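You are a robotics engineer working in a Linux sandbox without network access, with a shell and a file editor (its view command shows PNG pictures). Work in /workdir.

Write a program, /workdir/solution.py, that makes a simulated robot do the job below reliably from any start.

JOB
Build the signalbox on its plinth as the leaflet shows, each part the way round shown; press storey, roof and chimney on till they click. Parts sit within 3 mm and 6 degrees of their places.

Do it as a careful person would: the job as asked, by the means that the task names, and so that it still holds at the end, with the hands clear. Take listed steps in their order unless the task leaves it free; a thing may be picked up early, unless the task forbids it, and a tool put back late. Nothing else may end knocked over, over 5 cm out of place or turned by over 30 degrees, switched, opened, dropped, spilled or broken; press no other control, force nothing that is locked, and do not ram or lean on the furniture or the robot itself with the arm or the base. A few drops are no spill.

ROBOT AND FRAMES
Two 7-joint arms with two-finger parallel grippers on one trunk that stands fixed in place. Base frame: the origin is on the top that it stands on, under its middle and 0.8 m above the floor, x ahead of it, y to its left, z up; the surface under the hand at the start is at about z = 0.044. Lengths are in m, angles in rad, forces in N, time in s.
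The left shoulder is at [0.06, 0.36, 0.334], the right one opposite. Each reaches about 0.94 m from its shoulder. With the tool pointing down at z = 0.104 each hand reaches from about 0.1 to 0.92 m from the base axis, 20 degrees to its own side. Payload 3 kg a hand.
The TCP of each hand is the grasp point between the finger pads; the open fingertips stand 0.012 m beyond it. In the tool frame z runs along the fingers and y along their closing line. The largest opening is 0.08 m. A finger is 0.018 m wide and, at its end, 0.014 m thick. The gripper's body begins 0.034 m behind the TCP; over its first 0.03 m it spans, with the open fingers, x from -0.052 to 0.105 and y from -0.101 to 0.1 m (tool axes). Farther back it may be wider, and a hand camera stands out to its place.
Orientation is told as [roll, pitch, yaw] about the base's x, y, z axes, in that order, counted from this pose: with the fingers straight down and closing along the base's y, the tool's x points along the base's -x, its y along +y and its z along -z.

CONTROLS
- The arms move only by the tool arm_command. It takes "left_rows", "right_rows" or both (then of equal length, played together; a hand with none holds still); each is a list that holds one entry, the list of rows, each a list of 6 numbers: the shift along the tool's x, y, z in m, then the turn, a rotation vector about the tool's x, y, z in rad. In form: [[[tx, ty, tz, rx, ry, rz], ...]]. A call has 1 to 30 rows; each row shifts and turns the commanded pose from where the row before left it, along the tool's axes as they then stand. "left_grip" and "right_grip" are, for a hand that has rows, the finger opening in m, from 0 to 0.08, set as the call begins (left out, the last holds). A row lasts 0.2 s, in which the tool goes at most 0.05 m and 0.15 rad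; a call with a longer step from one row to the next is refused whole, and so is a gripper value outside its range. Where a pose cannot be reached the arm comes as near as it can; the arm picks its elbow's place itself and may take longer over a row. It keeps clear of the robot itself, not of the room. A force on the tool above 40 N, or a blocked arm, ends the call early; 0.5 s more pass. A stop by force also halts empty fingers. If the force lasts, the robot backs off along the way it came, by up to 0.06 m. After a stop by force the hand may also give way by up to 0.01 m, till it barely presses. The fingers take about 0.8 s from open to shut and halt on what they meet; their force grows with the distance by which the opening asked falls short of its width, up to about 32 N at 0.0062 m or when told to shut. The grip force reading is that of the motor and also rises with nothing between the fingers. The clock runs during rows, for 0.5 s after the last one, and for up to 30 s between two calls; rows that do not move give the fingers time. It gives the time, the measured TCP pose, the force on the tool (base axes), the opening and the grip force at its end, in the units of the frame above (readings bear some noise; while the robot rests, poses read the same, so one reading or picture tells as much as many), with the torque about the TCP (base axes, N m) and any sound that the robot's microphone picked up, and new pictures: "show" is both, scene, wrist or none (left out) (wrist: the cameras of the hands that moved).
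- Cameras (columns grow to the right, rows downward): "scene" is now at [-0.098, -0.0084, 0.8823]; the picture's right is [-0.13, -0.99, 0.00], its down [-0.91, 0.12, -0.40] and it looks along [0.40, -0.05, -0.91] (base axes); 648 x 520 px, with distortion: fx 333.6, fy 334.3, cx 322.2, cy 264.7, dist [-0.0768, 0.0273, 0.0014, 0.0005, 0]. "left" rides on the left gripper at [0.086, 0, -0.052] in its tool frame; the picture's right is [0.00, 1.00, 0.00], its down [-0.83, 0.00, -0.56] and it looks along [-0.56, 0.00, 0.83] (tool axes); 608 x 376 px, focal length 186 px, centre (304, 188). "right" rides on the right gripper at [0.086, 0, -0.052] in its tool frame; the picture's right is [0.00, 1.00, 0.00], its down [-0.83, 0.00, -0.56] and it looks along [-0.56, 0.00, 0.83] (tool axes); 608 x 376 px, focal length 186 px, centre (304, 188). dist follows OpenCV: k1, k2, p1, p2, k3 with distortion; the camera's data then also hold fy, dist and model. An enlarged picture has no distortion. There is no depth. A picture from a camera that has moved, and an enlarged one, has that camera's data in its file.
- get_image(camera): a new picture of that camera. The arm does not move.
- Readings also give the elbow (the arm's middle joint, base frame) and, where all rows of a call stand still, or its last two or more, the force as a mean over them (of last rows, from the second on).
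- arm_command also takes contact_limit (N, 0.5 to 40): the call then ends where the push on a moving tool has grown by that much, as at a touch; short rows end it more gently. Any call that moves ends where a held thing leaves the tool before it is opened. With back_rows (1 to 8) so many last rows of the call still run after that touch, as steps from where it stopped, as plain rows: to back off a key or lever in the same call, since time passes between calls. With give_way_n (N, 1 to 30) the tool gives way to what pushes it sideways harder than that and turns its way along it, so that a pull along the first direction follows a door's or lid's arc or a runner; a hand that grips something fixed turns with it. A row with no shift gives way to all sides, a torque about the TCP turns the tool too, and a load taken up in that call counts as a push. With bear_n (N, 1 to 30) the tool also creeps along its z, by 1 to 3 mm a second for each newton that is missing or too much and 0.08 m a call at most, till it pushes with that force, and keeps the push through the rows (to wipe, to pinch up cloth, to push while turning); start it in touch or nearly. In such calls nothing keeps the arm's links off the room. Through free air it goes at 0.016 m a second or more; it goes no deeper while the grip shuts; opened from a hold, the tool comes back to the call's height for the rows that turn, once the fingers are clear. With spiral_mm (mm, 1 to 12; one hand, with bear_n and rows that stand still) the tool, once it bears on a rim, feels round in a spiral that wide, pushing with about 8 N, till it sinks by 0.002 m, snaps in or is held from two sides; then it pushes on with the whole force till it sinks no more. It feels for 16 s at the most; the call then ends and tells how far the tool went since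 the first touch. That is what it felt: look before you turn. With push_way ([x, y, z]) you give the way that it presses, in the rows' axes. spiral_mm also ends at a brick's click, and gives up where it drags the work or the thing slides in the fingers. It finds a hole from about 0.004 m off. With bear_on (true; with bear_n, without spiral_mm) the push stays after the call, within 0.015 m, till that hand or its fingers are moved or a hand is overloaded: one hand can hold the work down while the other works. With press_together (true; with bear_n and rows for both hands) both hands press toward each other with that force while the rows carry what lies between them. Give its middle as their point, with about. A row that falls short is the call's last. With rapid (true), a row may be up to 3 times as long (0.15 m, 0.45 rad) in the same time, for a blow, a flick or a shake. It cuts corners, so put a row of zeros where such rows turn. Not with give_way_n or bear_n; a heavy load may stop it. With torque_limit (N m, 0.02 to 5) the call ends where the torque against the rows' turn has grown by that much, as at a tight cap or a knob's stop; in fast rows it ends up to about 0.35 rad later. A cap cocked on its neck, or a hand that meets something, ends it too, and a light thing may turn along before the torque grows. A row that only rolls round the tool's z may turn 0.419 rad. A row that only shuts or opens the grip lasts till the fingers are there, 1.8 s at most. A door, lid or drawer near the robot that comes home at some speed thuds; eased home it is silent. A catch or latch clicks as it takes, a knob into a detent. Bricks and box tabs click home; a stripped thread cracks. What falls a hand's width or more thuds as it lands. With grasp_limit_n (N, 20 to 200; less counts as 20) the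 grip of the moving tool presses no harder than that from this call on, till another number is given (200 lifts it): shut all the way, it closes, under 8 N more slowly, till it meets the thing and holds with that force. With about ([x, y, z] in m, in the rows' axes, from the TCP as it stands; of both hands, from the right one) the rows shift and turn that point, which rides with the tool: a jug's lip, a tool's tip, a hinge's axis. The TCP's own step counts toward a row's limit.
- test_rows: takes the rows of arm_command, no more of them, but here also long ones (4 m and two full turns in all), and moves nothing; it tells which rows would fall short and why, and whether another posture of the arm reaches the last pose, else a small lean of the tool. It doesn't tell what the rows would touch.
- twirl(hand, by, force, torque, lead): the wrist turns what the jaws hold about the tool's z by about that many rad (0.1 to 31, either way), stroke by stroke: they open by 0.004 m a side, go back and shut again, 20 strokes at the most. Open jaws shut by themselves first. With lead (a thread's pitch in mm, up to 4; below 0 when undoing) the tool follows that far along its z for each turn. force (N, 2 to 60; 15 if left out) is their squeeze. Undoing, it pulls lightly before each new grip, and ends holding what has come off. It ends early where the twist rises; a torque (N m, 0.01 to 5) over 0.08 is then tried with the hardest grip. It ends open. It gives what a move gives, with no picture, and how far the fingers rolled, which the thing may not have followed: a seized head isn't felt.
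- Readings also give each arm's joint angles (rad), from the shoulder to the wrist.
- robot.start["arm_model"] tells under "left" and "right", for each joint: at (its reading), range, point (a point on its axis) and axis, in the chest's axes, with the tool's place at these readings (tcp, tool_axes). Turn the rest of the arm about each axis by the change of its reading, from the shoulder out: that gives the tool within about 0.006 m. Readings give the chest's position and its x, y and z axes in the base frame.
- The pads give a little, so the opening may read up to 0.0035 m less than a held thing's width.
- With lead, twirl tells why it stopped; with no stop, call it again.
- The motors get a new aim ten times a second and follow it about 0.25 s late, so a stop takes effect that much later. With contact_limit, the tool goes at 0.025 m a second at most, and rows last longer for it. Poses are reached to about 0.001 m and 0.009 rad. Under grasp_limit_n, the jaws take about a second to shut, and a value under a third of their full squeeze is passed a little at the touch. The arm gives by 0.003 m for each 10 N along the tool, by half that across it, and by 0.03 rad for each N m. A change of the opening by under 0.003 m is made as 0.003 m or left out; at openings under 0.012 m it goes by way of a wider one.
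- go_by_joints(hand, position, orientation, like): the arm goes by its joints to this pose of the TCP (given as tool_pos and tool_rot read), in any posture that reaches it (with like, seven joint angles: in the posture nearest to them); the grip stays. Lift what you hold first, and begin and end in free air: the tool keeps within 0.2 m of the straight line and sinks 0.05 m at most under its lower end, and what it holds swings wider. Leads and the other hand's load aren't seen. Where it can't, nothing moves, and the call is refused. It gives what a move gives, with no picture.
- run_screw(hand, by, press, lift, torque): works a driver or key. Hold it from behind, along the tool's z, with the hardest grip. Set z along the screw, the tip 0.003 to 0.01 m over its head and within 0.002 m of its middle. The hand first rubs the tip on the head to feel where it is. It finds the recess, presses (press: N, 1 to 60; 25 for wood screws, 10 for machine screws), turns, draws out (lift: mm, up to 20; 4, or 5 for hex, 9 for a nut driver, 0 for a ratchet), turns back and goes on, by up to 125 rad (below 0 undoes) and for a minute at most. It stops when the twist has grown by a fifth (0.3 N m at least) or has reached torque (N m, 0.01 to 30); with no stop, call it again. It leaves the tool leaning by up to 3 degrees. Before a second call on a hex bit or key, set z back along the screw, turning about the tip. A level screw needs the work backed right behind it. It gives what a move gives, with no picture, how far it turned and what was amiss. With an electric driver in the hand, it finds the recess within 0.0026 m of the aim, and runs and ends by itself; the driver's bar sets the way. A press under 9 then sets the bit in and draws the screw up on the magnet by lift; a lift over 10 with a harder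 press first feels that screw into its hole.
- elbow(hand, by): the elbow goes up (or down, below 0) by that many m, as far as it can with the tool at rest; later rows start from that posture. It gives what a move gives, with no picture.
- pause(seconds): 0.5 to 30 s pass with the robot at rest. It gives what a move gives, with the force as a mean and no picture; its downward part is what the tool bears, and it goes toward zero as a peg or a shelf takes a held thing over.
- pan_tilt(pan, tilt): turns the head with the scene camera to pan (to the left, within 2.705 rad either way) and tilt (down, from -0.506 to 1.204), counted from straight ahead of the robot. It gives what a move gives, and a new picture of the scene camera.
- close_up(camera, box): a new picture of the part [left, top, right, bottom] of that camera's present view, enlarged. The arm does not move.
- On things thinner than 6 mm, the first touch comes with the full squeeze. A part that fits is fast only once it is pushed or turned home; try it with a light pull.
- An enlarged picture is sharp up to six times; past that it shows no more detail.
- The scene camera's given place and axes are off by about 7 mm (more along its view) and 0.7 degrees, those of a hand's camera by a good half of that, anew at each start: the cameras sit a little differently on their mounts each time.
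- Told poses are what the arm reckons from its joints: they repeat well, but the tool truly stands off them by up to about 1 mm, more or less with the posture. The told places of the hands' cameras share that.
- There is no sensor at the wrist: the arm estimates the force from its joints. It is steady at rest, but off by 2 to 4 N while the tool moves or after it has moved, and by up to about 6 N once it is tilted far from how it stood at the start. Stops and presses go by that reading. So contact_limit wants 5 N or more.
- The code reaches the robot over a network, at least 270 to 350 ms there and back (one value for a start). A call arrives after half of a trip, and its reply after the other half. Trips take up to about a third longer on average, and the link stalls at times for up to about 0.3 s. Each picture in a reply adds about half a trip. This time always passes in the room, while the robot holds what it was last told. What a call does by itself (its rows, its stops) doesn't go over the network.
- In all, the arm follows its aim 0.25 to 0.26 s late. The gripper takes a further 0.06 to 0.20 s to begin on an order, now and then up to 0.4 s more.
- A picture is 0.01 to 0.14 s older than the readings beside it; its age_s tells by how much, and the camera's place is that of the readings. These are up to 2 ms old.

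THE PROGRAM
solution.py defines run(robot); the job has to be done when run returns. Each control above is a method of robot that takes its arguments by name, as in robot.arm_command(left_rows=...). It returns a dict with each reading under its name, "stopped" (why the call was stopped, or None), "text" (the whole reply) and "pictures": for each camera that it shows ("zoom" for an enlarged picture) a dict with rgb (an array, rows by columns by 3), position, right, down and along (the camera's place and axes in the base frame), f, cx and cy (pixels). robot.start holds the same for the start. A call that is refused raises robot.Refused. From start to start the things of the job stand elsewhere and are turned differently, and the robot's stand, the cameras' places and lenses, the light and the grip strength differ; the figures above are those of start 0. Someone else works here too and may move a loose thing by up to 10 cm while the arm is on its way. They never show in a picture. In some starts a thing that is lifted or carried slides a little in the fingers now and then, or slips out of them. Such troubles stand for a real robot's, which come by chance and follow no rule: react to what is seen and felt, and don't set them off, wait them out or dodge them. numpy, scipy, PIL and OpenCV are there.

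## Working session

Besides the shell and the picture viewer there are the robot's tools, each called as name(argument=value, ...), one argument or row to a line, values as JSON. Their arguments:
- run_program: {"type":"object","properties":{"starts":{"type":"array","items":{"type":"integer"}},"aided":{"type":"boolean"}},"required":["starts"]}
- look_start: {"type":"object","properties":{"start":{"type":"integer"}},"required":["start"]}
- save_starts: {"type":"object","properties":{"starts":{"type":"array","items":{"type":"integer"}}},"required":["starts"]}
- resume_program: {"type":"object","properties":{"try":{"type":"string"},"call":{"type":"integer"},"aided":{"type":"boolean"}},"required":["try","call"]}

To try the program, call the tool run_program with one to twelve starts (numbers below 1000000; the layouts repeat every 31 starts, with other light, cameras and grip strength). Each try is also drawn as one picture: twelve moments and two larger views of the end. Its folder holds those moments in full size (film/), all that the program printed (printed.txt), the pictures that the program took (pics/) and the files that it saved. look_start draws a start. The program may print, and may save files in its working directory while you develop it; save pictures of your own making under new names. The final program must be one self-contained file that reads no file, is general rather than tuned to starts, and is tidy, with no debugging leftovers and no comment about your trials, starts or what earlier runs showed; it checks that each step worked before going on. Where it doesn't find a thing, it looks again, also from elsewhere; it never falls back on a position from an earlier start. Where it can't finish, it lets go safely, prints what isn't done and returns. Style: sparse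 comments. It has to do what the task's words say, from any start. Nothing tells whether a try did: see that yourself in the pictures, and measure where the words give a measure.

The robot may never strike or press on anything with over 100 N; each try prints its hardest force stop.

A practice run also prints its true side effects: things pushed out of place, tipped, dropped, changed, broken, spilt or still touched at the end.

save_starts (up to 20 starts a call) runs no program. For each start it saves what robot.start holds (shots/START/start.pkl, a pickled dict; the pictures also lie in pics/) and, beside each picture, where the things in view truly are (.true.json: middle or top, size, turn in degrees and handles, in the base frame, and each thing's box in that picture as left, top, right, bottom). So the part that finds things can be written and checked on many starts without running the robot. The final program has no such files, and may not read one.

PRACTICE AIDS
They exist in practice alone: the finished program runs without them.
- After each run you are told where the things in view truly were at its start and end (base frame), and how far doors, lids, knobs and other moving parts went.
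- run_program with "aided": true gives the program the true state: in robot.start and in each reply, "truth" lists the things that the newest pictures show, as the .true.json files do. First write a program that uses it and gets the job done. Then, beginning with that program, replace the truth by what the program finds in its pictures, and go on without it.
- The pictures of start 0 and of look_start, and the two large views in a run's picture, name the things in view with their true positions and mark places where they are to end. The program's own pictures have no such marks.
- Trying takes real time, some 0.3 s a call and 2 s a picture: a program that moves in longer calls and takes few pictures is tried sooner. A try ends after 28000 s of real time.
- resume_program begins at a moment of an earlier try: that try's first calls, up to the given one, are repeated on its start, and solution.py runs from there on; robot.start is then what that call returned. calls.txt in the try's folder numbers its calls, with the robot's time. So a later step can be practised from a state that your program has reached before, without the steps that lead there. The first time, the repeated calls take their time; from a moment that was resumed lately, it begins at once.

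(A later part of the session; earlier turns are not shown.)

```bash
cd /workdir; cat src/a_geom.py src/b_arm.py src/d_motion.py
```

```text
import collections
import contextlib
import copy
import itertools

import cv2
import numpy as np
from scipy.spatial import ConvexHull
from scipy.spatial.transform import Rotation

MM = 1e-3
DEG = np.pi / 180
UP = np.array([0.0, 0.0, 1.0])
DOWN = np.diag([-1.0, 1.0, -1.0, 1.0])


# ---------------------------------------------------------------- poses

def unit(v):
    return v / np.maximum(np.linalg.norm(v, axis=-1, keepdims=True), 1e-12)


def pose(p=(0, 0, 0), turn=(0, 0, 0)):
    T = np.eye(4)
    T[:3, :3] = Rotation.from_rotvec(turn).as_matrix()
    T[:3, 3] = p
    return T


def shift(x=0.0, y=0.0, z=0.0):
    T = np.eye(4)
    T[:3, 3] = x, y, z
    return T


def standing_at(points):
    poses = np.tile(np.eye(4), (len(points), 1, 1))
    poses[:, :3, 3] = points
    return poses


def raised(T, height):
    return shift(z=height) @ T


def rot_x(a):
    return pose(turn=(a, 0, 0))


def rot_y(a):
    return pose(turn=(0, a, 0))


def rot_z(a):
    return pose(turn=(0, 0, a))


def inv(T):
    return np.linalg.inv(T)


def apply(T, p):
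    return np.asarray(p) @ T[:3, :3].T + T[:3, 3]


def turn_of(T):
    return Rotation.from_matrix(T[..., :3, :3]).as_rotvec()


def gap(A, B):
    return np.linalg.norm(A[:3, 3] - B[:3, 3]), np.linalg.norm(turn_of(inv(A) @ B))


def nudge(T, step):
    """Shift T by step[:3] and turn it about its own origin by step[3:], in outer axes."""
    out = pose(turn=step[3:]) @ T
    out[:3, 3] = T[:3, 3] + step[:3]
    return out


def offset(A, B):
    """The step that nudges A onto B."""
    return np.r_[B[:3, 3] - A[:3, 3], turn_of(B @ inv(A))]


def blend(A, B, s):
    return nudge(A, s * offset(A, B))


def heading(T):
    return np.arctan2(T[1, 0], T[0, 0])


# ---------------------------------------------------------------- shapes

GREEN, BRICK, BLACK, SLATE, CREAM, WOOD, BUSY, PLAIN, STEEL = range(9)


def block(xs, ys, zs, colour):
    return np.array(list(itertools.product(xs, ys, zs)), float), colour


def rod(x, y, radii, zs, colour, sides=16):
    a = (np.arange(sides) + 0.5) * 2 * np.pi / sides
    rings = [np.c_[x + r * np.cos(a), y + r * np.sin(a), np.full(sides, z)]
             for r, z in zip(np.broadcast_to(radii, 2), zs)]
    return np.vstack(rings), colour


def rim(xs, ys, zs, width, colour):
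    (x0, x1), (y0, y1) = xs, ys
    return [block(xs, (y0, y0 + width), zs, colour), block(xs, (y1 - width, y1), zs, colour),
            block((x0, x0 + width), (y0 + width, y1 - width), zs, colour),
            block((x1 - width, x1), (y0 + width, y1 - width), zs, colour)]


def mirrored(pieces, sx=(1, -1), sy=(1, -1)):
    return [(v * (a, b, 1), colour) for a in sx for b in sy for v, colour in pieces]


def sphere(n):
    z, a = 1 - (2 * np.arange(n) + 1) / n, np.arange(n) * np.pi * (3 - np.sqrt(5))
    return np.c_[np.sqrt(1 - z * z) * np.cos(a), np.sqrt(1 - z * z) * np.sin(a), z]


OUTLOOKS = sphere(240)


class Shape:
    """A union of coloured convex pieces (given in mm), with sample points on its edges and faces."""

    def __init__(self, pieces, spacing=3.0):
        random = np.random.default_rng(0)
        planes, edges, triangles = [], [], []
        for corners, _ in pieces:
            hull = ConvexHull(corners)
            faces = hull.equations
            triangles.append(np.concatenate([corners[hull.simplices] * MM, faces[:, None, :3]], 1))
            faces = faces[[i for i, f in enumerate(faces) if not (np.abs(faces[:i] - f).max(1) < 1e-6).any()]]
            planes.append(faces * (1, 1, 1, MM))
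            on = np.abs(corners @ faces[:, :3].T + faces[:, 3]) < 1e-6
            for i, j in zip(*np.nonzero(np.triu(on.astype(int) @ on.T == 2, 1))):
                run = corners[j] - corners[i]
                n = int(np.linalg.norm(run) / spacing + random.random())
                edges += [np.r_[(corners[i] + run * (k + 0.5) / n) * MM, unit(run), faces[on[i] & on[j], :3].ravel()]
                          for k in range(n)]
        self.planes = np.vstack(planes)
        self.first = np.cumsum([0] + [len(p) for p in planes[:-1]])
        self.colours = np.array([colour for _, colour in pieces])
        self.corners = np.vstack([v for v, _ in pieces]) * MM
        self.corners = self.corners[ConvexHull(self.corners).vertices]
        self.centre = (self.corners.min(0) + self.corners.max(0)) / 2
        self.radius = np.linalg.norm(self.corners - self.centre, axis=1).max()
        edges = random.permutation(np.array(edges))
        self.points, self.runs, self.normal_a, self.normal_b = np.split(edges[self._are_real(edges)], 4, axis=1)
        self.smooth = (self.normal_a * self.normal_b).sum(1) > 0.85
        self._scatter_spots(np.vstack(triangles), random)
        eyes = self.centre + max(0.25, 2 * self.radius) * OUTLOOKS
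        self.edge_shows = np.array([self.edges_seen(eye, 400) for eye in eyes])
        self.spot_shows = np.array([self.unhidden(eye, self.spots) for eye in eyes])

    def _scatter_spots(self, triangles, random):
        a, b, c, normals = triangles.transpose(1, 0, 2)
        area = np.linalg.norm(np.cross(b - a, c - a), axis=1)
        k = random.choice(len(area), 4000, p=area / area.sum())
        spots = np.einsum('nk,nkj->nj', random.dirichlet((1, 1, 1), len(k)), triangles[k, :3])
        colour = self.colours[self.piece_at(spots - 0.01 * MM * normals[k])]
        bare = (self.piece_at(spots + 0.05 * MM * normals[k]) < 0) & (colour < PLAIN)
        order = np.argsort(random.random(bare.sum()) * np.sqrt(np.bincount(colour[bare])[colour[bare]]))[:200]
        self.spots, self.spot_colours = spots[bare][order], colour[bare][order]

    def piece_at(self, p):
        inside = np.maximum.reduceat(p @ self.planes[:, :3].T + self.planes[:, 3], self.first, axis=1) < 0
        return np.where(inside.any(1), len(self.first) - 1 - inside[:, ::-1].argmax(1), -1)

    def _are_real(self, edges):
        """Drop edges that are buried, or are seams in a flat face of one colour."""
        u = edges[:, 6:9]
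        v = np.cross(edges[:, 3:6], u)
        ring = np.array([self.piece_at(edges[:, :3] + 0.1 * MM * (np.cos(a) * u + np.sin(a) * v))
                         for a in (np.arange(24) + 0.5) * np.pi / 12])
        filled = (ring >= 0).sum(0)
        colour = self.colours[ring]
        mixed = np.where(ring >= 0, colour, 99).min(0) != np.where(ring >= 0, colour, -1).max(0)
        smooth = (edges[:, 6:9] * edges[:, 9:]).sum(1) > 0.85
        return (filled > 0) & (filled < 24) & ((filled != 12) | mixed | smooth)

    def unhidden(self, eye, points):
        start = (eye @ self.planes[:, :3].T + self.planes[:, 3]).astype(np.float32)
        rate = ((points - eye) @ self.planes[:, :3].T).astype(np.float32)
        rate[rate == 0] = 1e-12
        t = -start / rate
        enter = np.maximum.reduceat(np.where(rate < 0, t, -np.inf), self.first, axis=1)
        leave = np.minimum.reduceat(np.where(rate > 0, t, np.inf), self.first, axis=1)
        hit = np.where(enter < leave - 1e-5, enter, np.inf).min(1)
        return (1 - hit) * np.linalg.norm(points - eye, axis=1) < 0.3 * MM

    def edges_seen(self, eye, count=None):
        part = slice(count)
        facing_a, facing_b = (((eye - self.points[part]) * n[part]).sum(1) > 0 for n in (self.normal_a, self.normal_b))
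        return self.unhidden(eye, self.points[part]) & np.where(self.smooth[part], facing_a != facing_b, facing_a | facing_b)


# ---------------------------------------------------------------- collision boxes

def solid(xs, ys, zs, T=np.eye(4)):
    """An oriented box (given in mm) as one row: centre, axes, half sizes."""
    span = np.array([xs, ys, zs]) * MM
    return np.r_[apply(T, span.mean(1)), T[:3, :3].ravel(), np.abs(span[:, 1] - span[:, 0]) / 2]


def split(boxes):
    return boxes[..., :3], boxes[..., 3:12].reshape(*boxes.shape[:-1], 3, 3), boxes[..., 12:]


def carried(T, boxes):
    c, R, h = split(np.asarray(boxes))
    turn = T[..., None, :3, :3]
    c = (turn @ c[..., None])[..., 0] + T[..., None, :3, 3]
    return np.concatenate([c, (turn @ R).reshape(*c.shape[:-1], 9), np.broadcast_to(h, c.shape)], -1)


def point_distance(points, boxes):
    c, R, h = split(boxes)
    local = points @ R.transpose(1, 0, 2).reshape(3, -1) - np.einsum('bi,bij->bj', c, R).ravel()
    out = np.abs(local.reshape(*points.shape[:-1], len(boxes), 3)) - h
    return np.sqrt((np.maximum(out, 0) ** 2).sum(-1)) + np.minimum(out.max(-1), 0)


def separation(moving, fixed, enough=0.03):
    """Least separating-axis gap between each set of moving boxes and the fixed boxes."""
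    least = np.full(len(moving), enough)
    if not len(fixed):
        return least
    reach = np.linalg.norm(moving[..., 12:], axis=-1)[..., None]
    n, i, j = np.nonzero(point_distance(moving[..., :3], fixed) < reach + enough)
    (ca, Ra, ha), (cb, Rb, hb) = split(moving[n, i]), split(fixed[j])
    R = Ra.transpose(0, 2, 1) @ Rb
    t = ((cb - ca)[:, None] @ Ra)[:, 0]
    A = np.abs(R)
    gaps = [np.abs(t) - ha - (A @ hb[..., None])[..., 0],
            np.abs((t[:, None] @ R)[:, 0]) - hb - (ha[:, None] @ A)[:, 0]]
    p, q = [1, 2, 0], [2, 0, 1]
    for k, u, v in zip(range(3), p, q):
        length = np.sqrt(np.maximum(1 - R[:, k] ** 2, 0))
        apart = (np.abs(t[:, [v]] * R[:, u] - t[:, [u]] * R[:, v]) - ha[:, [u]] * A[:, v] - ha[:, [v]] * A[:, u]
                 - hb[:, p] * A[:, k][:, q] - hb[:, q] * A[:, k][:, p])
        gaps.append(np.where(length > 0.02, apart / np.maximum(length, 0.02), -1))
    np.minimum.at(least, n, np.hstack(gaps).max(1))
    return least


NOTHING = np.zeros((0, 15))
PALM = np.array([
    solid((-20, 20), (-102, 102), (-108, -34)),
    solid((-53, -20), (-18, 18), (-80, -40)),
    solid((-14, 14), (-15, 15), (-14, 14), shift(0.092, 0, -0.064) @ rot_y(-34 * DEG)),
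    solid((-32, 32), (-6, 6), (-6, 6), shift(0.056, 0, -0.084) @ rot_y(-20 * DEG)),
    solid((-45, 45), (-45, 45), (-160, -96)),
    solid((-12, 12), (-104, 104), (-128, -108)),
    solid((-75, -20), (-75, 75), (-150, -108)),
])


def finger_boxes(width):
    w = width / MM / 2
    return np.array([box for s in (1, -1) for box in (
        solid((-9, 9), (s * w, s * (w + 14.5)), (-8, 12)),
        solid((-10, 10), (s * (w + 6), s * (w + 21)), (-18, -8)),
        solid((-10.5, 10.5), (s * (w + 6), s * (w + 27)), (-34, -18)))])


def hand_boxes(width):
    return np.vstack([PALM, finger_boxes(width)])


ROBOT_BOXES = np.array(
    [solid((-70, 50), (-50, 50), (0, 130)), solid((-25, 25), (-25, 25), (100, 950), rot_y(-9 * DEG))]
    + [box for y in (360, -360) for box in (solid((-100, 135), (y - 95, y + 95), (0, 35)),
                                            solid((-70, 130), (y - 72, y + 72), (0, 150)),
                                            solid((-5, 125), (y - 65, y + 65), (0, 280)))])
PEDESTAL_AXES = np.array([solid((60, 60), (y, y), (60, 140)) for y in (360, -360)])


# ---------------------------------------------------------------- arm kinematics

def turn_between(axis, u, v):
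    return np.arctan2(np.cross(u, v) @ axis, (u * v).sum(-1) - (u @ axis) * (v @ axis))


def two_turns(outer, inner, u, v, side):
    """Angles about two axes at right angles that take u to v, and whether there are any."""
    along_outer, along_inner = v @ outer, u @ inner
    rest = (v * v).sum(-1) - along_outer ** 2 - along_inner ** 2
    between = (np.multiply.outer(along_outer, outer) + np.multiply.outer(along_inner, inner)
               + np.multiply.outer(side * np.sqrt(np.abs(rest)), np.cross(outer, inner)))
    return turn_between(outer, between, v), turn_between(inner, u, between), rest > 0


class Kinematics:
    def __init__(self, model, chest):
        self.zero = np.array(model['at'])
        self.low, self.high = np.array(model['range']).T
        self.axes = unit(np.array(model['axis']))
        self.points = np.array(model['point']) + chest
        self.tool = np.eye(4)
        self.tool[:3, :3] = Rotation.from_matrix(np.array(model['tool_axes']).T).as_matrix()
        self.tool[:3, 3] = np.array(model['tcp']) + chest
        self.cross = np.array([np.cross(np.eye(3), a) for a in self.axes])
        self._place_balls()

    def _place_balls(self):
        shoulder, _, upper, elbow, wrist = self.points[:5]
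        a = self.axes
        fore = a[4] * np.sign(a[4] @ (wrist - elbow))
        balls = [(0, shoulder + s * 0.06 * a[1], 0.072) for s in (1, -1)]
        balls += [(1, shoulder + s * (upper - shoulder), 0.062) for s in (0.35, 0.6, 0.85)]
        balls += [(2, elbow + s * 0.055 * a[3], 0.068) for s in (1, -1)]
        balls += [(4, wrist - back * fore - out * a[5], r) for back, out, r in (
            (0.34, 0, 0.062), (0.28, 0, 0.062), (0.21, 0, 0.06), (0.14, 0.04, 0.05),
            (0.07, 0.07, 0.045), (0, 0.07, 0.058), (0, 0, 0.055))]
        balls += [(5, apply(self.tool, (0, 0, z)), 0.05) for z in (-0.19, -0.25)]
        balls += [(5, (wrist + apply(self.tool, (0, 0, -0.21))) / 2, 0.055)]
        self.arm_balls = len(balls)
        balls += [(6, apply(self.tool, p), r) for p, r in (
            ((0, 0, -0.135), 0.06), ((0, 0, -0.07), 0.055), ((0, 0.07, -0.075), 0.048),
            ((0, -0.07, -0.075), 0.048), ((0.09, 0, -0.065), 0.028),
            ((0, 0.04, -0.008), 0.03), ((0, -0.04, -0.008), 0.03))]
        self.ball_link, self.ball_at, self.ball_size = (np.array(x) for x in zip(*balls))

    def spin(self, joint, angles):
        t, K = np.asarray(angles)[:, None, None], self.cross[joint]
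        return np.eye(3) + np.sin(t) * K + (1 - np.cos(t)) * (K @ K)

    def frames(self, q):
        t = (np.atleast_2d(q) - self.zero)[..., None, None]
        G = np.zeros((len(t), 7, 4, 4))
        G[..., :3, :3] = np.eye(3) + np.sin(t) * self.cross + (1 - np.cos(t)) * (self.cross @ self.cross)
        G[..., :3, 3] = self.points - (G[..., :3, :3] @ self.points[..., None])[..., 0]
        G[..., 3, 3] = 1
        for i in range(1, 7):
            G[:, i] = G[:, i - 1] @ G[:, i]
        return G

    def forward(self, q):
        return self.frames(q)[:, 6] @ self.tool

    def balls(self, q):
        G = self.frames(q)[:, self.ball_link]
        return (G[..., :3, :3] @ self.ball_at[..., None])[..., 0] + G[..., :3, 3]

    def follow(self, goals, q, steps=6):
        """Postures that the arm comes to when it moves from q to nearby tool poses, and whether it gets there."""
        q = q + np.zeros((len(goals), 1))
        for k in range(steps + 1):
            G = self.frames(q)
            T = G[:, 6] @ self.tool
            error = np.c_[goals[:, :3, 3] - T[:, :3, 3],
                          0.3 * turn_of(goals[:, :3, :3] @ T[:, :3, :3].transpose(0, 2, 1))]
            if k == steps:
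                return q, np.linalg.norm(error, axis=1) < 0.001
            axes = (G[..., :3, :3] @ self.axes[..., None])[..., 0]
            points = (G[..., :3, :3] @ self.points[..., None])[..., 0] + G[..., :3, 3]
            Jt = np.concatenate([np.cross(axes, T[:, None, :3, 3] - points), 0.3 * axes], 2)
            step = (Jt @ np.linalg.solve(Jt.transpose(0, 2, 1) @ Jt + 1e-4 * np.eye(6), error[..., None]))[..., 0]
< truncated lines 366-433 >
..., self.held_width, self.span, self.is_sure = None, None, 0.0, 0.0, True
        self.mount_error, self.white = np.eye(4), np.ones(3, np.float32)
        self.other, self.trail = None, []

    def read(self, reply):
        if self.name + '_tool_pos' in reply:
            turn = Rotation.from_euler('xyz', reply[self.name + '_tool_rot']).as_rotvec()
            self.tool = pose(reply[self.name + '_tool_pos'], turn) @ DOWN
            self.q = np.array(reply[self.name + '_joint angles'])
            self.width = reply[self.name + '_width']
            self.force = np.array(reply[self.name + '_contact_force'])

    def check_hold(self):
        part = self.holds
        if part is None:
            return
        part.pose = self.tool @ self.hold
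        if self.width < 0.0006:
            self.holds, self.aim = None, self.tool.copy()
            part.dropped = self.rig.shaken = True
            part.forget()
            raise Trouble('the %s slipped out of the fingers' % part.name)
        if abs(self.width - self.held_width) > 0.003:
            self.held_width, self.aim = self.width, self.tool.copy()
            self.is_sure &= abs(self.width - self.span) < 0.003
            raise Shifted('the %s shifted in the fingers' % part.name)

    def link_margins(self, q, scene, alone=False):
        """Room that the links have beyond a safety distance: to the scene, to the other arm and to the robot's rest."""
        kin, rival = self.kin, self.other.kin
        balls, size = kin.balls(q), kin.ball_size
        links = slice(4, kin.arm_balls)
        free = point_distance(balls[:, links], scene).min(2) - size[links] - 0.008
        shy = size + np.where(np.arange(len(size)) < kin.arm_balls, 0.03, 0.012)
        theirs = np.linalg.norm(balls[:, 2:, None] - rival.balls(PARKED if alone else self.other.q), axis=3) - shy
        own = np.linalg.norm(balls[:, 11:, None] - balls[:, None, :4], axis=3) - size[:4]
        feet = point_distance(balls[:, 11:], PEDESTAL_AXES) - 0.092
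        return np.c_[free.min(1), (theirs.min(2) - shy[2:]).min(1), (np.minimum(own.min(2) - 0.018, feet.min(2)) - size[11:]).min(1)]

    def surroundings(self, scene):
        return np.vstack([scene, carried(self.other.tool, self.other.load())])

    def load(self):
        if self.holds is None:
            return NOTHING
        if self.is_sure:
            return carried(self.hold, self.holds.body)
        size = self.holds.shape.radius / MM
        return np.array([solid((-size, size), (-0.5 * size, 0.5 * size), (0, 12 + 1.5 * size))])

    def outline(self):
        return np.vstack([hand_boxes(self.width), self.load()])

    def eye(self):
        return self.tool @ CAMERA @ self.mount_error

    def bulk(self):
        """Boxes for the hand and the links as they stand."""
        balls, size = self.kin.balls(self.q)[0, :self.kin.arm_balls], self.kin.ball_size[:self.kin.arm_balls]
        links = np.c_[balls, np.tile(np.eye(3).ravel(), (len(balls), 1)), np.outer(size, [0.8] * 3)]
        return np.vstack([carried(self.tool, hand_boxes(self.width)), links])

    def margins(self, q, scene):
        q, scene = np.atleast_2d(q), self.surroundings(scene)
        return np.c_[separation(carried(self.kin.forward(q), self.outline()), scene), self.link_margins(q, scene)]

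    def ease(self, q, scene, alone):
        """How good each posture is, up to 1; below 0 it won't do."""
        room = (self.link_margins(q, self.surroundings(scene), alone) - (0, 0 if alone else 0.012, 0)) / (0.03, 0.03 if alone else 0.06, 0.03)
        value = np.minimum(room.min(1), (self.kin.slack(q) - 0.08) / 0.25)
        return np.minimum(value, 1) / (1 + 0.15 * q[:, 2] ** 2 + 0.04 * q[:, 4] ** 4)

    def nearness(self, q):
        return 1 / (1 + 0.2 * np.abs(q - self.q) @ (1, 1, 1, 1, 1, 1, 0.4))

    @contextlib.contextmanager
    def imagined(self, q):
        """Plan as if the arm stood in that posture."""
        real = self.q, self.tool
        self.q, self.tool = q, self.kin.forward(q)[0]
        try:
            yield
        finally:
            self.q, self.tool = real

    def reach(self, goals, scene, alone=False):
        """The best posture for each tool pose, and its ease."""
        best, ease = np.zeros((len(goals), 7)), np.full(len(goals), -1.0)
        which, q = self.kin.postures(np.asarray(goals)) if len(goals) else ([], [])
        if len(q):
            value = self.ease(q, scene, alone)
            order = np.argsort(value * self.nearness(q) ** (not alone))
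            best[which[order]], ease[which[order]] = q[order], value[order]
        return best, ease

    def reach_around(self, goal, ends, scene):
        """Postures at the ends, from which straight moves pass through the goal; None if there are none."""
        q = self.kin.postures(goal[None], 90)[1]
        if not len(q):
            return None
        value, found = self.ease(q, scene, True), []
        for end in ends:
            there, arrives = self.kin.follow(np.repeat(end[None], len(q), axis=0), q, 8)
            value = np.minimum(value, np.where(arrives, self.ease(there, scene, True) + 0.05, -1))
            found.append(there)
        best = np.argmax(np.minimum(value, 0.6) * self.nearness(q))
        return [there[best] for there in found] if value[best] > 0 else None

    def mileage(self, path):
        steps = np.vstack([np.linspace(a, b, 6) for a, b in zip(path, path[1:])])
        return np.linalg.norm(np.diff(self.kin.forward(steps)[:, :3, 3], axis=0), axis=1).sum() + 0.015 * len(path)

    def route(self, start, goal, scene, berth=(0.015, 0.007, 0.025, 0)):
        """Joint waypoints to goal: straight, else by way of places near the ends or passed before, else by a random search."""
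        ends = np.array([start, goal])
        tight = self.margins(ends, scene) - 0.001

        def free(a, b):
            steps = np.linspace(a, b, 2 + int(np.abs(b - a).max() / 0.025))
            away = np.linalg.norm(steps[:, None] - ends, axis=2)[..., None]
            need = np.minimum((tight + np.where(tight > 0, 0.01, 0.1) * away).min(1), berth)
            return all((self.margins(steps[k::4], scene) > need[k::4]).all() for k in (3, 1, 0, 2) if k < len(steps))

        if free(start, goal):
            return [start, goal]
        trees = []
        for end in ends:
            vias = self.kin.follow(DETOURS @ self.kin.forward(end), end, 8)[0]
            trees.append([[end]] + [[end, via] for via in vias if free(end, via)])
        back = [start]
        for via in self.trail[::-1]:
            if free(back[-1], via):
                back = back + [via]
                trees[0].append(back)
        for mine, theirs in sorted(itertools.product(*trees), key=lambda pair: self.mileage(pair[0] + pair[1][::-1]))[:250]:
            if free(mine[-1], theirs[-1]):
                return mine + theirs[::-1]
        paths = [path for path in (self.explore(trees, free) for _ in range(3)) if path]
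        if not paths and berth[2]:
            return self.route(start, goal, scene, (0.008, 0.004, 0, 0))
        if not paths:
            raise NoWay('no free way for the %s arm' % self.name)
        return min((self.shorten(path, free) for path in paths), key=self.mileage)

    def shorten(self, path, free):
        for _ in range(3):
            path = [q for a, b in zip(path, path[1:]) for q in (a, (a + b) / 2)] + path[-1:]
            kept = [0]
            while kept[-1] < len(path) - 1:
                i = kept[-1]
                kept.append(next(j for j in range(len(path) - 1, i, -1) if j == i + 1 or free(path[i], path[j])))
            path = [path[i] for i in kept][::-1]
        return path[::-1]

    def explore(self, trees, free):
        """Grow a random tree of paths from each end till the two meet."""
        def grow(tree, aim, strides):
            path = tree[np.linalg.norm(np.array([path[-1] for path in tree]) - aim, axis=1).argmin()]
            for _ in range(strides):
                left = np.linalg.norm(aim - path[-1])
                new = aim if left < 0.4 else path[-1] + (aim - path[-1]) * 0.4 / left
                if not free(path[-1], new):
                    break
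                path = path + [new]
                tree.append(path)
                if left < 0.4:
                    break
            return path

        random, trees = self.rig.random, [list(tree) for tree in trees]
        ends = np.array([tree[0][0] for tree in trees])
        low = np.maximum(ends.min(0) - 0.8, self.kin.low + 0.1)
        high = np.minimum(ends.max(0) + 0.8, self.kin.high - 0.1)
        for k in range(800):
            near = np.clip(random.normal(ends[0] + random.random() * (ends[1] - ends[0]), 0.35), low, high)
            mine = grow(trees[k % 2], near if k % 4 < 2 or k < 40 else random.uniform(low, high), 3)
            theirs = grow(trees[1 - k % 2], mine[-1], 20)
            if np.array_equal(mine[-1], theirs[-1]):
                return (mine + theirs[-2::-1])[::-1 if k % 2 else 1]
        return None

    def way_out(self, q, scene):
        """The posture to which a straight move takes the hand from close among things into the open."""
        tool, lengths = self.kin.forward(q)[0], np.arange(29) * 0.005
        ways = np.vstack([WAYS_OUT, -tool[:3, 2], unit(UP - tool[:3, 2])])
        tracks = standing_at((ways[:, None] * lengths[:, None]).reshape(-1, 3)) @ tool
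        room = separation(carried(tracks, self.outline()), self.surroundings(scene), 0.012).reshape(len(ways), -1)
        gain = (room + 3 * np.minimum.accumulate(room, axis=1) - 4 * room[0, 0] - 0.03 * lengths).ravel()
        if gain.max() < 0.003:
            return q
        there, arrives = self.kin.follow(tracks, q, 8)
        links = self.link_margins(np.vstack([q, there]), self.surroundings(scene))
        gain *= arrives & (links[1:] > np.minimum(links[0], 0.005) - 0.002).all(1)
        return there[gain.argmax()] if gain.max() > 0 else q

    def travel(self, goal, scene):
        """Go to a posture: by the joints through the open, slowly and straight where things are close."""
        end = self.way_out(goal, scene)
        for _ in range(3):
            start = self.way_out(self.q, scene)
            path = self.route(start, end, scene)
            self.trail = self.trail[-6:] + path
            if start is not self.q:
                self.creep(self.kin.forward(start)[0])
            if all(self.swing(a, b) for a, b in zip(path, path[1:])) or self.is_at(self.kin.forward(end)[0], 0.004):
                break
        else:
            raise NoWay('the %s arm strays from its way' % self.name)
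        if end is not goal:
            self.creep(self.kin.forward(goal)[0])

    def creep(self, goal):
        stopped = self.move(goal, step=0.005, contact_limit=12)
        if stopped or not self.is_at(goal, 0.008):
            raise Trouble('the %s hand met something' % self.name)

    def swing(self, a, b):
        """Go along a straight line of the joints, in short stretches where the robot might choose another way.
        Tells whether the arm has kept to the line."""
        tools, length = self.kin.forward(np.linspace(a, b, 11)), np.abs(b - a).max()
        track = tools[:, :3, 3]
        bulge = np.linalg.norm(track - np.linspace(track[0], track[-1], 11), axis=1).max()
        sag = min(track[0, 2], track[-1, 2]) - track[:, 2].min()
        awkward = b[1] < -0.8 or self.kin.slack(b) < 0.15 or self.link_margins(b, ROBOT_BOXES)[0, 1:].min() < 0.012
        if bulge > 0.12 or sag > 0.03 or awkward and length > 0.4 or not self.go_by_joints(tools[-1], b):
            if length > 0.3:
                return self.swing(a, (a + b) / 2) and self.swing((a + b) / 2, b)
            if self.move(*tools[2::2], step=0.03) or not self.is_at(tools[-1], 0.01):
                raise NoWay('the %s arm did not get through' % self.name)
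        return np.abs(self.kin.balls(self.q) - self.kin.balls(b))[0, 2:].max() < 0.05

    def go_by_joints(self, goal, q):
        angles = Rotation.from_matrix((goal @ DOWN)[:3, :3]).as_euler('xyz')
        try:
            stopped = self.rig.call('go_by_joints', hand=self.name, position=goal[:3, 3].tolist(),
                                    orientation=angles.tolist(), like=q.tolist())['stopped']
        except Declined:
            return False
        self.aim = self.tool.copy() if stopped else goal
        if stopped:
            raise NoWay(stopped)
        return True

    def is_at(self, goal, tolerance):
        distance, angle = gap(goal, self.tool)
        return distance < tolerance and angle < 10 * tolerance

    def rows(self, goals, step):
        rows, at = [], self.aim
        for goal in goals:
            distance, angle = gap(at, goal)
            n = max(1, int(np.ceil(max(distance / step, angle / min(0.12, 8 * step)) - 1e-6)))
            track = [blend(at, goal, k / n) for k in range(n + 1)]
            rows += [np.r_[D[:3, 3], turn_of(D)].tolist() for D in (inv(a) @ b for a, b in zip(track, track[1:]))]
            at = goal
        return rows

    def move(self, *goals, step=0.02, grip=None, **options):
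        """Move in straight lines through the tool poses; tells why it stopped, if it did."""
        rows = self.rows(goals, step)
        if grip is not None:
            self.opening = options[self.name + '_grip'] = float(np.clip(grip, 0, 0.08))
        for k in range(0, len(rows), 30):
            reply = self.rig.call('arm_command', **{self.name + '_rows': [rows[k:k + 30]]}, **options)
            if reply['stopped']:
                self.aim = self.tool.copy()
                return reply['stopped']
        self.aim = goals[-1].copy() if self.is_at(goals[-1], 0.006) else self.tool.copy()
        return None

    def bear(self, force, way, rows=6, **options):
        """Push along the way with that force."""
        self.move(*[self.aim] * rows, bear_n=force, push_way=(unit(way) @ self.aim[:3, :3]).tolist(), **options)
        self.aim = self.tool.copy()

    def grip(self, opening, **options):
        return self.move(self.aim, grip=opening, **options)


class Rig:
    def __init__(self, robot):
        self.robot = robot
        self.random = np.random.default_rng(0)
        self.left, self.right = Arm(self, 'left'), Arm(self, 'right')
        self.left.other, self.right.other = self.right, self.left
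        self.arms, self.clicks, self.shaken = [self.left, self.right], 0, False

    def call(self, control, **arguments):
        try:
            reply = getattr(self.robot, control)(**arguments)
        except self.robot.Refused as refusal:
            raise Declined(str(refusal)) from None
        self.clicks += any(line.startswith('heard') and ('snap' in line or 'click' in line) for line in reply['text'].splitlines())
        for arm in self.arms:
            arm.read(reply)
        for arm in self.arms:
            arm.check_hold()
        return reply
```

```bash
cd /workdir; sed -n 160,198p src/b_arm.py; sed -n 1,32p src/d_motion.py; cat src/e_parts.py
```

```text
                return q, np.linalg.norm(error, axis=1) < 0.001
            axes = (G[..., :3, :3] @ self.axes[..., None])[..., 0]
            points = (G[..., :3, :3] @ self.points[..., None])[..., 0] + G[..., :3, 3]
            Jt = np.concatenate([np.cross(axes, T[:, None, :3, 3] - points), 0.3 * axes], 2)
            step = (Jt @ np.linalg.solve(Jt.transpose(0, 2, 1) @ Jt + 1e-4 * np.eye(6), error[..., None]))[..., 0]
            q += step / np.maximum(1, np.abs(step).max(1, keepdims=True) / 0.25)
            q = np.clip(q, self.low + 0.03, self.high - 0.03)

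    def postures(self, goals, rolls=40):
        """All postures for a batch of tool poses, over a sweep of the last joint: which pose, and joint angles."""
        a, p = self.axes, self.points
        shoulder, elbow, wrist = p[0], p[3], p[4]
        which = np.repeat(np.arange(len(goals)), rolls)
        t7 = np.tile(np.linspace(self.low[6] + 0.1, self.high[6] - 0.1, rolls), len(goals)) - self.zero[6]
        G = (goals @ inv(self.tool))[which]
        R6 = G[:, :3, :3] @ self.spin(6, -t7)
        to_shoulder = shoulder - (R6 @ (wrist - p[6]) + G[:, :3, :3] @ p[6] + G[:, :3, 3])
        fore, upper = wrist - elbow, shoulder - elbow
        bend = (fore @ fore + upper @ upper - (to_shoulder ** 2).sum(1)) / (2 * np.sqrt((fore @ fore) * (upper @ upper)))
        now = turn_between(a[3], fore, upper)
        t4 = now - np.sign(now) * np.arccos(np.clip(bend, -1, 1))
        R4 = self.spin(3, t4)
        found = []
        for side in (1, -1):
            t5, t6, fits = two_turns(a[4], a[5], (to_shoulder[:, None] @ R6)[:, 0], upper @ R4 - fore, side)
            R3 = R6 @ (R4 @ self.spin(4, t5) @ self.spin(5, t6)).transpose(0, 2, 1)
            for flip in (1, -1):
                t1, t2, _ = two_turns(a[0], a[1], a[2], R3 @ a[2], flip)
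                rest = (self.spin(0, t1) @ self.spin(1, t2)).transpose(0, 2, 1) @ R3
                q = self.zero + np.c_[t1, t2, turn_between(a[2], a[1], rest @ a[1]), t4, t5, t6, t7]
                middle = (self.low + self.high) / 2
                q = (q - middle + np.pi) % (2 * np.pi) + middle - np.pi
                good = fits & (np.abs(bend) < 1) & (self.slack(q) > 0.05) & (np.abs(q[:, 2]) < 2.0)
                found.append(np.c_[which, q][good])
        found = np.vstack(found)
        return found[:, 0].astype(int), found[:, 1:]

    def slack(self, q):
        return np.minimum(q - self.low, self.high - q).min(-1)


# ---------------------------------------------------------------- motion

PARKED = np.array([0, -0.75, 0, 1.6, 0, 2.0, 0])
WAYS_OUT = unit(np.array([(0, 0, 1), (-1, 0, 1), (-1, 0, 0.2), (-0.5, 1, 1), (-0.5, -1, 1), (1, 0, 1.5), (0, 1, 0.3), (0, -1, 0.3)]))
DETOURS = standing_at(np.kron([[0.04], [0.09], [0.16], [0.24]], WAYS_OUT[:6]))


class Trouble(Exception):
    pass


class NoWay(Trouble):
    pass


class Declined(Trouble):
    pass


class Shifted(Trouble):
    pass


class Arm:
    def __init__(self, rig, name):
        self.rig, self.name = rig, name
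        start = rig.robot.start
        self.kin = Kinematics(start['arm_model'][name], np.array(start['chest position']))
        self.read(start)
        self.aim = self.tool.copy()


# ---------------------------------------------------------------- the kit (mm; x toward the stairs, y to the back)

def plinth_pieces():
    post = [block((49, 58), (23, 32), (0, 60), CREAM), block((46, 49), (28.4, 32), (0, 59.4), CREAM),
            block((46, 49.6), (20, 23.6), (0, 59.4), CREAM), block((54.4, 58), (20, 23), (0, 59.4), CREAM)]
    return ([block((-73, 97), (-48, 48), (-10, 0), CREAM)] + mirrored(post)
            + rim((59.6, 87.7), (-41, 31.2), (0, 4.5), 2.75, CREAM))


def panel(xs, zs, layer, colour):
    return block(xs, (-2 - 0.02 * layer, 2 + 0.02 * layer), zs, colour)


def wall_pieces(half):
    return [block((-half, half), (-2, 2), (0, 59.9), BRICK), block((-half, half), (-2, 2), (59.9, 60), CREAM)]


def window_pieces():
    window = [panel((12.4, 31.6), (18.5, 43.5), 1, CREAM), panel((10.7, 33.3), (43.5, 47), 1, CREAM)]
    window += [panel(xs, zs, 2, BLACK) for xs in ((14.2, 21.2), (22.8, 29.8)) for zs in ((20, 31), (32.7, 43.3))]
    return wall_pieces(48.5) + mirrored(window, sy=(1,))


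def door_pieces():
    return wall_pieces(22.5) + [panel((-10.8, 10.8), (1, 49.7), 1, CREAM), panel((-12.3, 12.3), (49.7, 53), 1, CREAM),
                                panel((-9.3, 9.3), (1, 49.7), 2, GREEN)]


def floor_pieces():
    angles = np.arange(17) * np.pi / 8
    ring = [(np.array([(-36 + r * np.cos(a), 11 + r * np.sin(a), z) for r in (7.3, 9.7) for a in pair for z in (9, 14)]), STEEL)
            for pair in zip(angles, angles[1:])]
    return ([block((-58, 58), (-32, 32), (5.1, 9), GREEN), block((-54.1, 54.1), (-26, 26), (8, 9.02), WOOD),
             block((-45.6, 45.6), (-23, 23), (0, 5.1), PLAIN)] + ring
            + mirrored([block((45.7, 52.6), (18.65, 25.5), (9, 13), GREEN)]) + rim((-25, 37), (-18, 0), (9, 17.9), 2.5, BLACK))


def heater_pieces():
    return ([rod(0, 0, 6.4, (0, 22), BLACK), rod(0, 0, (6.4, 5), (22, 24.5), BLACK), rod(0, 0, 2, (24.5, 43.5), BLACK)]
            + [rod(0, 0, 6.55, (z - 0.5, z + 0.5), BUSY) for z in (6.5, 14.5, 21.5)])


def lever_pieces():
    pieces = [block((-28, 28), (-6, 6), (0, 18), BLACK)]
    for x in (-22.5, -13.5, -4.5, 4.5, 13.5, 22.5):
        pieces += [block((x - 1.7, x + 1.7), (-5.1, 5.1), (17, 18.3), BUSY), rod(x, 0, 1.1, (32.3, 38.3), STEEL),
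                   block((x - 1, x + 1), (-1.3, 1.3), (18.3, 32.3), BUSY)]
    return pieces


def storey_pieces():
    def band(zs, colour):
        return rim((-56, 56), (-29, 29), zs, 3, colour)

    pieces = band((0, 21), CREAM) + band((21, 24), GREEN) + band((51, 56), GREEN)
    pieces += mirrored([block((51, 56), (26, 29), (24, 51), CREAM), block((53, 56), (24, 26), (24, 51), CREAM)])
    pieces += mirrored([block((x - 1, x + 1), (26, 29), (24, 51), CREAM) for x in (-36, -18, 0, 18, 36)], sx=(1,))
    pieces += mirrored([block((53, 56), (-1, 1), (24, 51), CREAM)], sy=(1,))
    return pieces + [block((55.5, 56.2), (2, 23), (0, 37.5), GREEN)]


def roof_pieces():
    def gable(half, lift, colour):
        profile = ((-35.6, 5), (35.6, 5), (35.6, 5.4 + lift), (-35.6, 5.4 + lift), (0, 22.4 + lift))
        return np.array([(x, y, z) for x in (-half, half) for y, z in profile]), colour

    return [gable(62.9, 1, SLATE), gable(63, 0, PLAIN), block((-52, 52), (-25, 25), (0, 5), PLAIN)] + rim((-39, -21), (-9, 9), (18, 34), 4.3, STEEL)


def chimney_pieces():
    tip = np.array([(x * r, y * r, z) for x in (1, -1) for y in (1, -1) for r, z in ((2.9, 0), (4, 1.3), (4, 9))])
    return ([(tip, BRICK), block((-7, 7), (-7, 7), (9, 26.8), BRICK), block((-8, 8), (-8, 8), (26.8, 29.4), CREAM),
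             rod(0, 0, (3.9, 3.1), (29.4, 38.7), BRICK), rod(0, 0, 3.7, (38.7, 39.7), BRICK)])


def stairs_pieces():
    pieces = [block((-11, 11), (-33, 33), (0, 6.5), GREEN)]
    for k in range(8):
        y, z = -27.7 + 5.19 * k, 13.6 + 7.2 * k
        back = 33 if k == 7 else y + 5.19
        pieces += [block((-11, 11), (y, back), (6.5, z - 0.8), GREEN), block((-11, 11), (y - 0.6, back), (z - 0.8, z), WOOD)]
    return pieces


STAIRS_SLIDE = 0.028
UPRIGHT = [np.eye(4)]
TOPPLED = [rot_x(np.pi / 2), rot_x(-np.pi / 2), rot_y(np.pi / 2), rot_y(-np.pi / 2), rot_x(np.pi)]
LEANING = [pose(turn=np.arccos(up[2]) * unit(np.cross(up, UP))) for up in sphere(60)]


class Part:
    """A part of the kit. Each face pair is: closing axis, its span, the spans of the other two axes, and a merit."""

    def __init__(self, name, pieces, colour, turns, body, faces=(), seat=(0, 0, 0), yaw=0, depth=0, base='plinth', top=(0, 0, 0),
                 topples=()):
        self.name, self.colour, self.turns, self.faces, self.base = name, colour, turns, faces, base
        self.shape = Shape(pieces, 1.5 if np.ptp(np.vstack([v for v, _ in pieces]), axis=0).max() < 70 else 2.5)
        self.body = np.array([solid(*spans) for spans in body])
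        self.seat, self.depth = shift(*np.multiply(seat, MM)) @ rot_z(yaw * DEG), depth * MM
        self.top, self.topples = np.multiply(top, MM), list(topples)
        self.set_down, self.pose, self.last_seen = self.seat, None, None
        self.misses, self.setbacks, self.stays, self.visited = [], [], [], []
        self.grasps, self.seat_value, self.best, self.stages, self.patience = None, None, 0, None, 0.6
        self.clicks, self.tries = name in ('storey', 'roof', 'chimney'), 0
        self.clicked = self.fitted = self.dropped = self.aside = False

    def at(self, T):
        twin = copy.copy(self)
        twin.pose = T
        return twin

    def forget(self):
        self.pose, self.last_seen = None, self.middle()

    def trust(self, kind, T):
        """Less for a kind of target that has failed with the present hold, and least for the very same."""
        return np.prod([0.3 if np.abs(T - failed).max() < 0.3 else 0.7 for failed_kind, failed in self.setbacks if failed_kind == kind])

    def boxes(self):
        return carried(self.pose, self.body)

    def copies(self, T):
        """The poses in which the part looks the same as at T."""
        return T @ np.array([rot_z(k * 2 * np.pi / self.turns) for k in range(self.turns)])

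    def lookalikes(self, T):
        """The poses that half turns about its middle make of T."""
        return T @ shift(*self.shape.centre) @ np.array([rot_x(np.pi), rot_y(np.pi), rot_z(np.pi)]) @ shift(*-self.shape.centre)

    def middle(self):
        return apply(self.pose, self.shape.centre)

    def mass_centre(self):
        return apply(self.pose, np.average(self.body[:, :3], 0, self.body[:, 12:].prod(1)))

    def bearing(self):
        """The heading of an axis that lies level."""
        x, y = self.pose[:2, np.abs(self.pose[2, :3]).argmin()]
        return np.arctan2(y, x)

    def outline(self, T=None):
        return apply(self.pose if T is None else T, self.shape.corners)


def plinth_part():
    posts = [((46 * x, 58 * x), (20 * y, 32 * y), (0, 60)) for x in (1, -1) for y in (1, -1)]
    return Part('plinth', plinth_pieces(), CREAM, 1, posts + [((-73, 97), (-48, 48), (-10, 0)), ((59.6, 87.7), (-41, 31.2), (0, 4.5))])


def wall_part(name, pieces, half, seat, yaw):
    spans = ((-half, half), (-2, 2), (0, 60))
    return Part(name, pieces, BRICK, 2, [spans], [(1, spans, 1), (0, spans, 0.6), (2, spans, 0.3)], seat, yaw, 60, top=(0, 0, 60))


def kit_parts():
    slab, slot = ((-58, 58), (-32, 32), (5, 9)), ((-25, 37), (-18, 0), (9, 18))
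    drum, frame = ((-6.4, 6.4), (-6.4, 6.4), (0, 22)), ((-28, 28), (-6, 6), (0, 18))
    storey, socket = ((-56, 56), (-29, 29), (0, 56)), ((-39, -21), (-9, 9), (20, 34))
    eaves, stack = ((-63, 63), (-35.6, 35.6), (5, 7)), ((-7.5, 7.5), (-7.5, 7.5), (9, 29.4))
    flue, landing = ((-3.5, 3.5), (-3.5, 3.5), (0, 39.7)), ((-11, 11), (8.6, 33), (0, 64))
    risers = [((-11, 11), (-28.3 + 5.19 * k, 33), (6.4 + 7.2 * k, 13.6 + 7.2 * k)) for k in (0, 4, 6)]
    steps = [((-11, 11), (y, 33), (0, z)) for y, z in ((-33, 6.5), (-28.3, 20.8), (-17.9, 35.2), (-7.5, 49.6), (2.8, 64))]
    slopes = [((-63, 63), (-y, y), (5, z)) for y, z in ((27, 14.7), (18, 19.1), (9, 23.4))]
    parts = [
        wall_part('long blind wall', wall_pieces(48.5), 48.5, (0, 26, 0), 0),
        wall_part('short blind wall', wall_pieces(22.5), 22.5, (52, 0, 0), 90),
        wall_part('window wall', window_pieces(), 48.5, (0, -26, 0), 0),
        wall_part('door wall', door_pieces(), 22.5, (-52, 0, 0), 90),
        Part('floor', floor_pieces(), GREEN, 1, [slab, slot, ((-45.6, 45.6), (-23, 23), (0, 5)), ((-46, -26), (1, 21), (9, 14))],
             [(1, slot, 1), (1, slab, 1), (0, slot, 0.8)], (0, 0, 55), depth=5, top=(6, -9, 18)),
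        Part('heater', heater_pieces(), BLACK, 16, [drum, ((-2, 2), (-2, 2), (22, 43.5))], [(1, ((-1, 1),) + drum[1:], 1)],
             (-36, 11, 64.6), depth=5, base='floor', top=(0, 0, 43.5)),
        Part('lever frame', lever_pieces(), BLACK, 2, [frame, ((-24, 24), (-1.3, 1.3), (18, 38.3))], [(1, frame, 1), (0, frame, 0.5), (0, frame[:2] + ((11, 18),), 0.7)],
             (6, -9, 64.8), depth=9, base='floor', top=(0, 0, 38.3), topples=TOPPLED[:1]),
        Part('storey', storey_pieces(), GREEN, 1, [storey], [(1, storey, 1)], (0, 0, 64), depth=4, base='floor', top=(0, 0, 56)),
        Part('roof', roof_pieces(), SLATE, 1, [eaves, socket, ((-63, 63), (-35.6, 35.6), (5, 10.4)), ((-52, 52), (-25, 25), (0, 5))] + slopes,
             [(1, socket, 1), (1, eaves, 0.7), (0, socket, 0.7)], (0, 0, 115.7), depth=4.5, base='storey', top=(0, 0, 23.4)),
        Part('chimney', chimney_pieces(), BRICK, 4, [stack, flue], [(1, stack, 1), (2, flue, 0.7)],
             (-30, 0, 140.6), depth=9, base='roof', top=(0, 0, 39.7), topples=TOPPLED[:1]),
        Part('stairs', stairs_pieces(), GREEN, 1, steps, [(0, ((-11, 11), (-33, 33), (0, 64)), 1), (2, landing, 0.8)] + [(1, riser, 0.7) for riser in risers], (73.65, -4.9, 0), depth=4.5, top=(0, 20, 64), topples=TOPPLED[2:4]),
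    ]
    parts[-1].set_down = parts[-1].seat @ shift(y=0.033 - STAIRS_SLIDE) @ rot_x(-np.arctan(0.0045 / (0.0664 - STAIRS_SLIDE))) @ shift(y=-0.033)
    return parts
```

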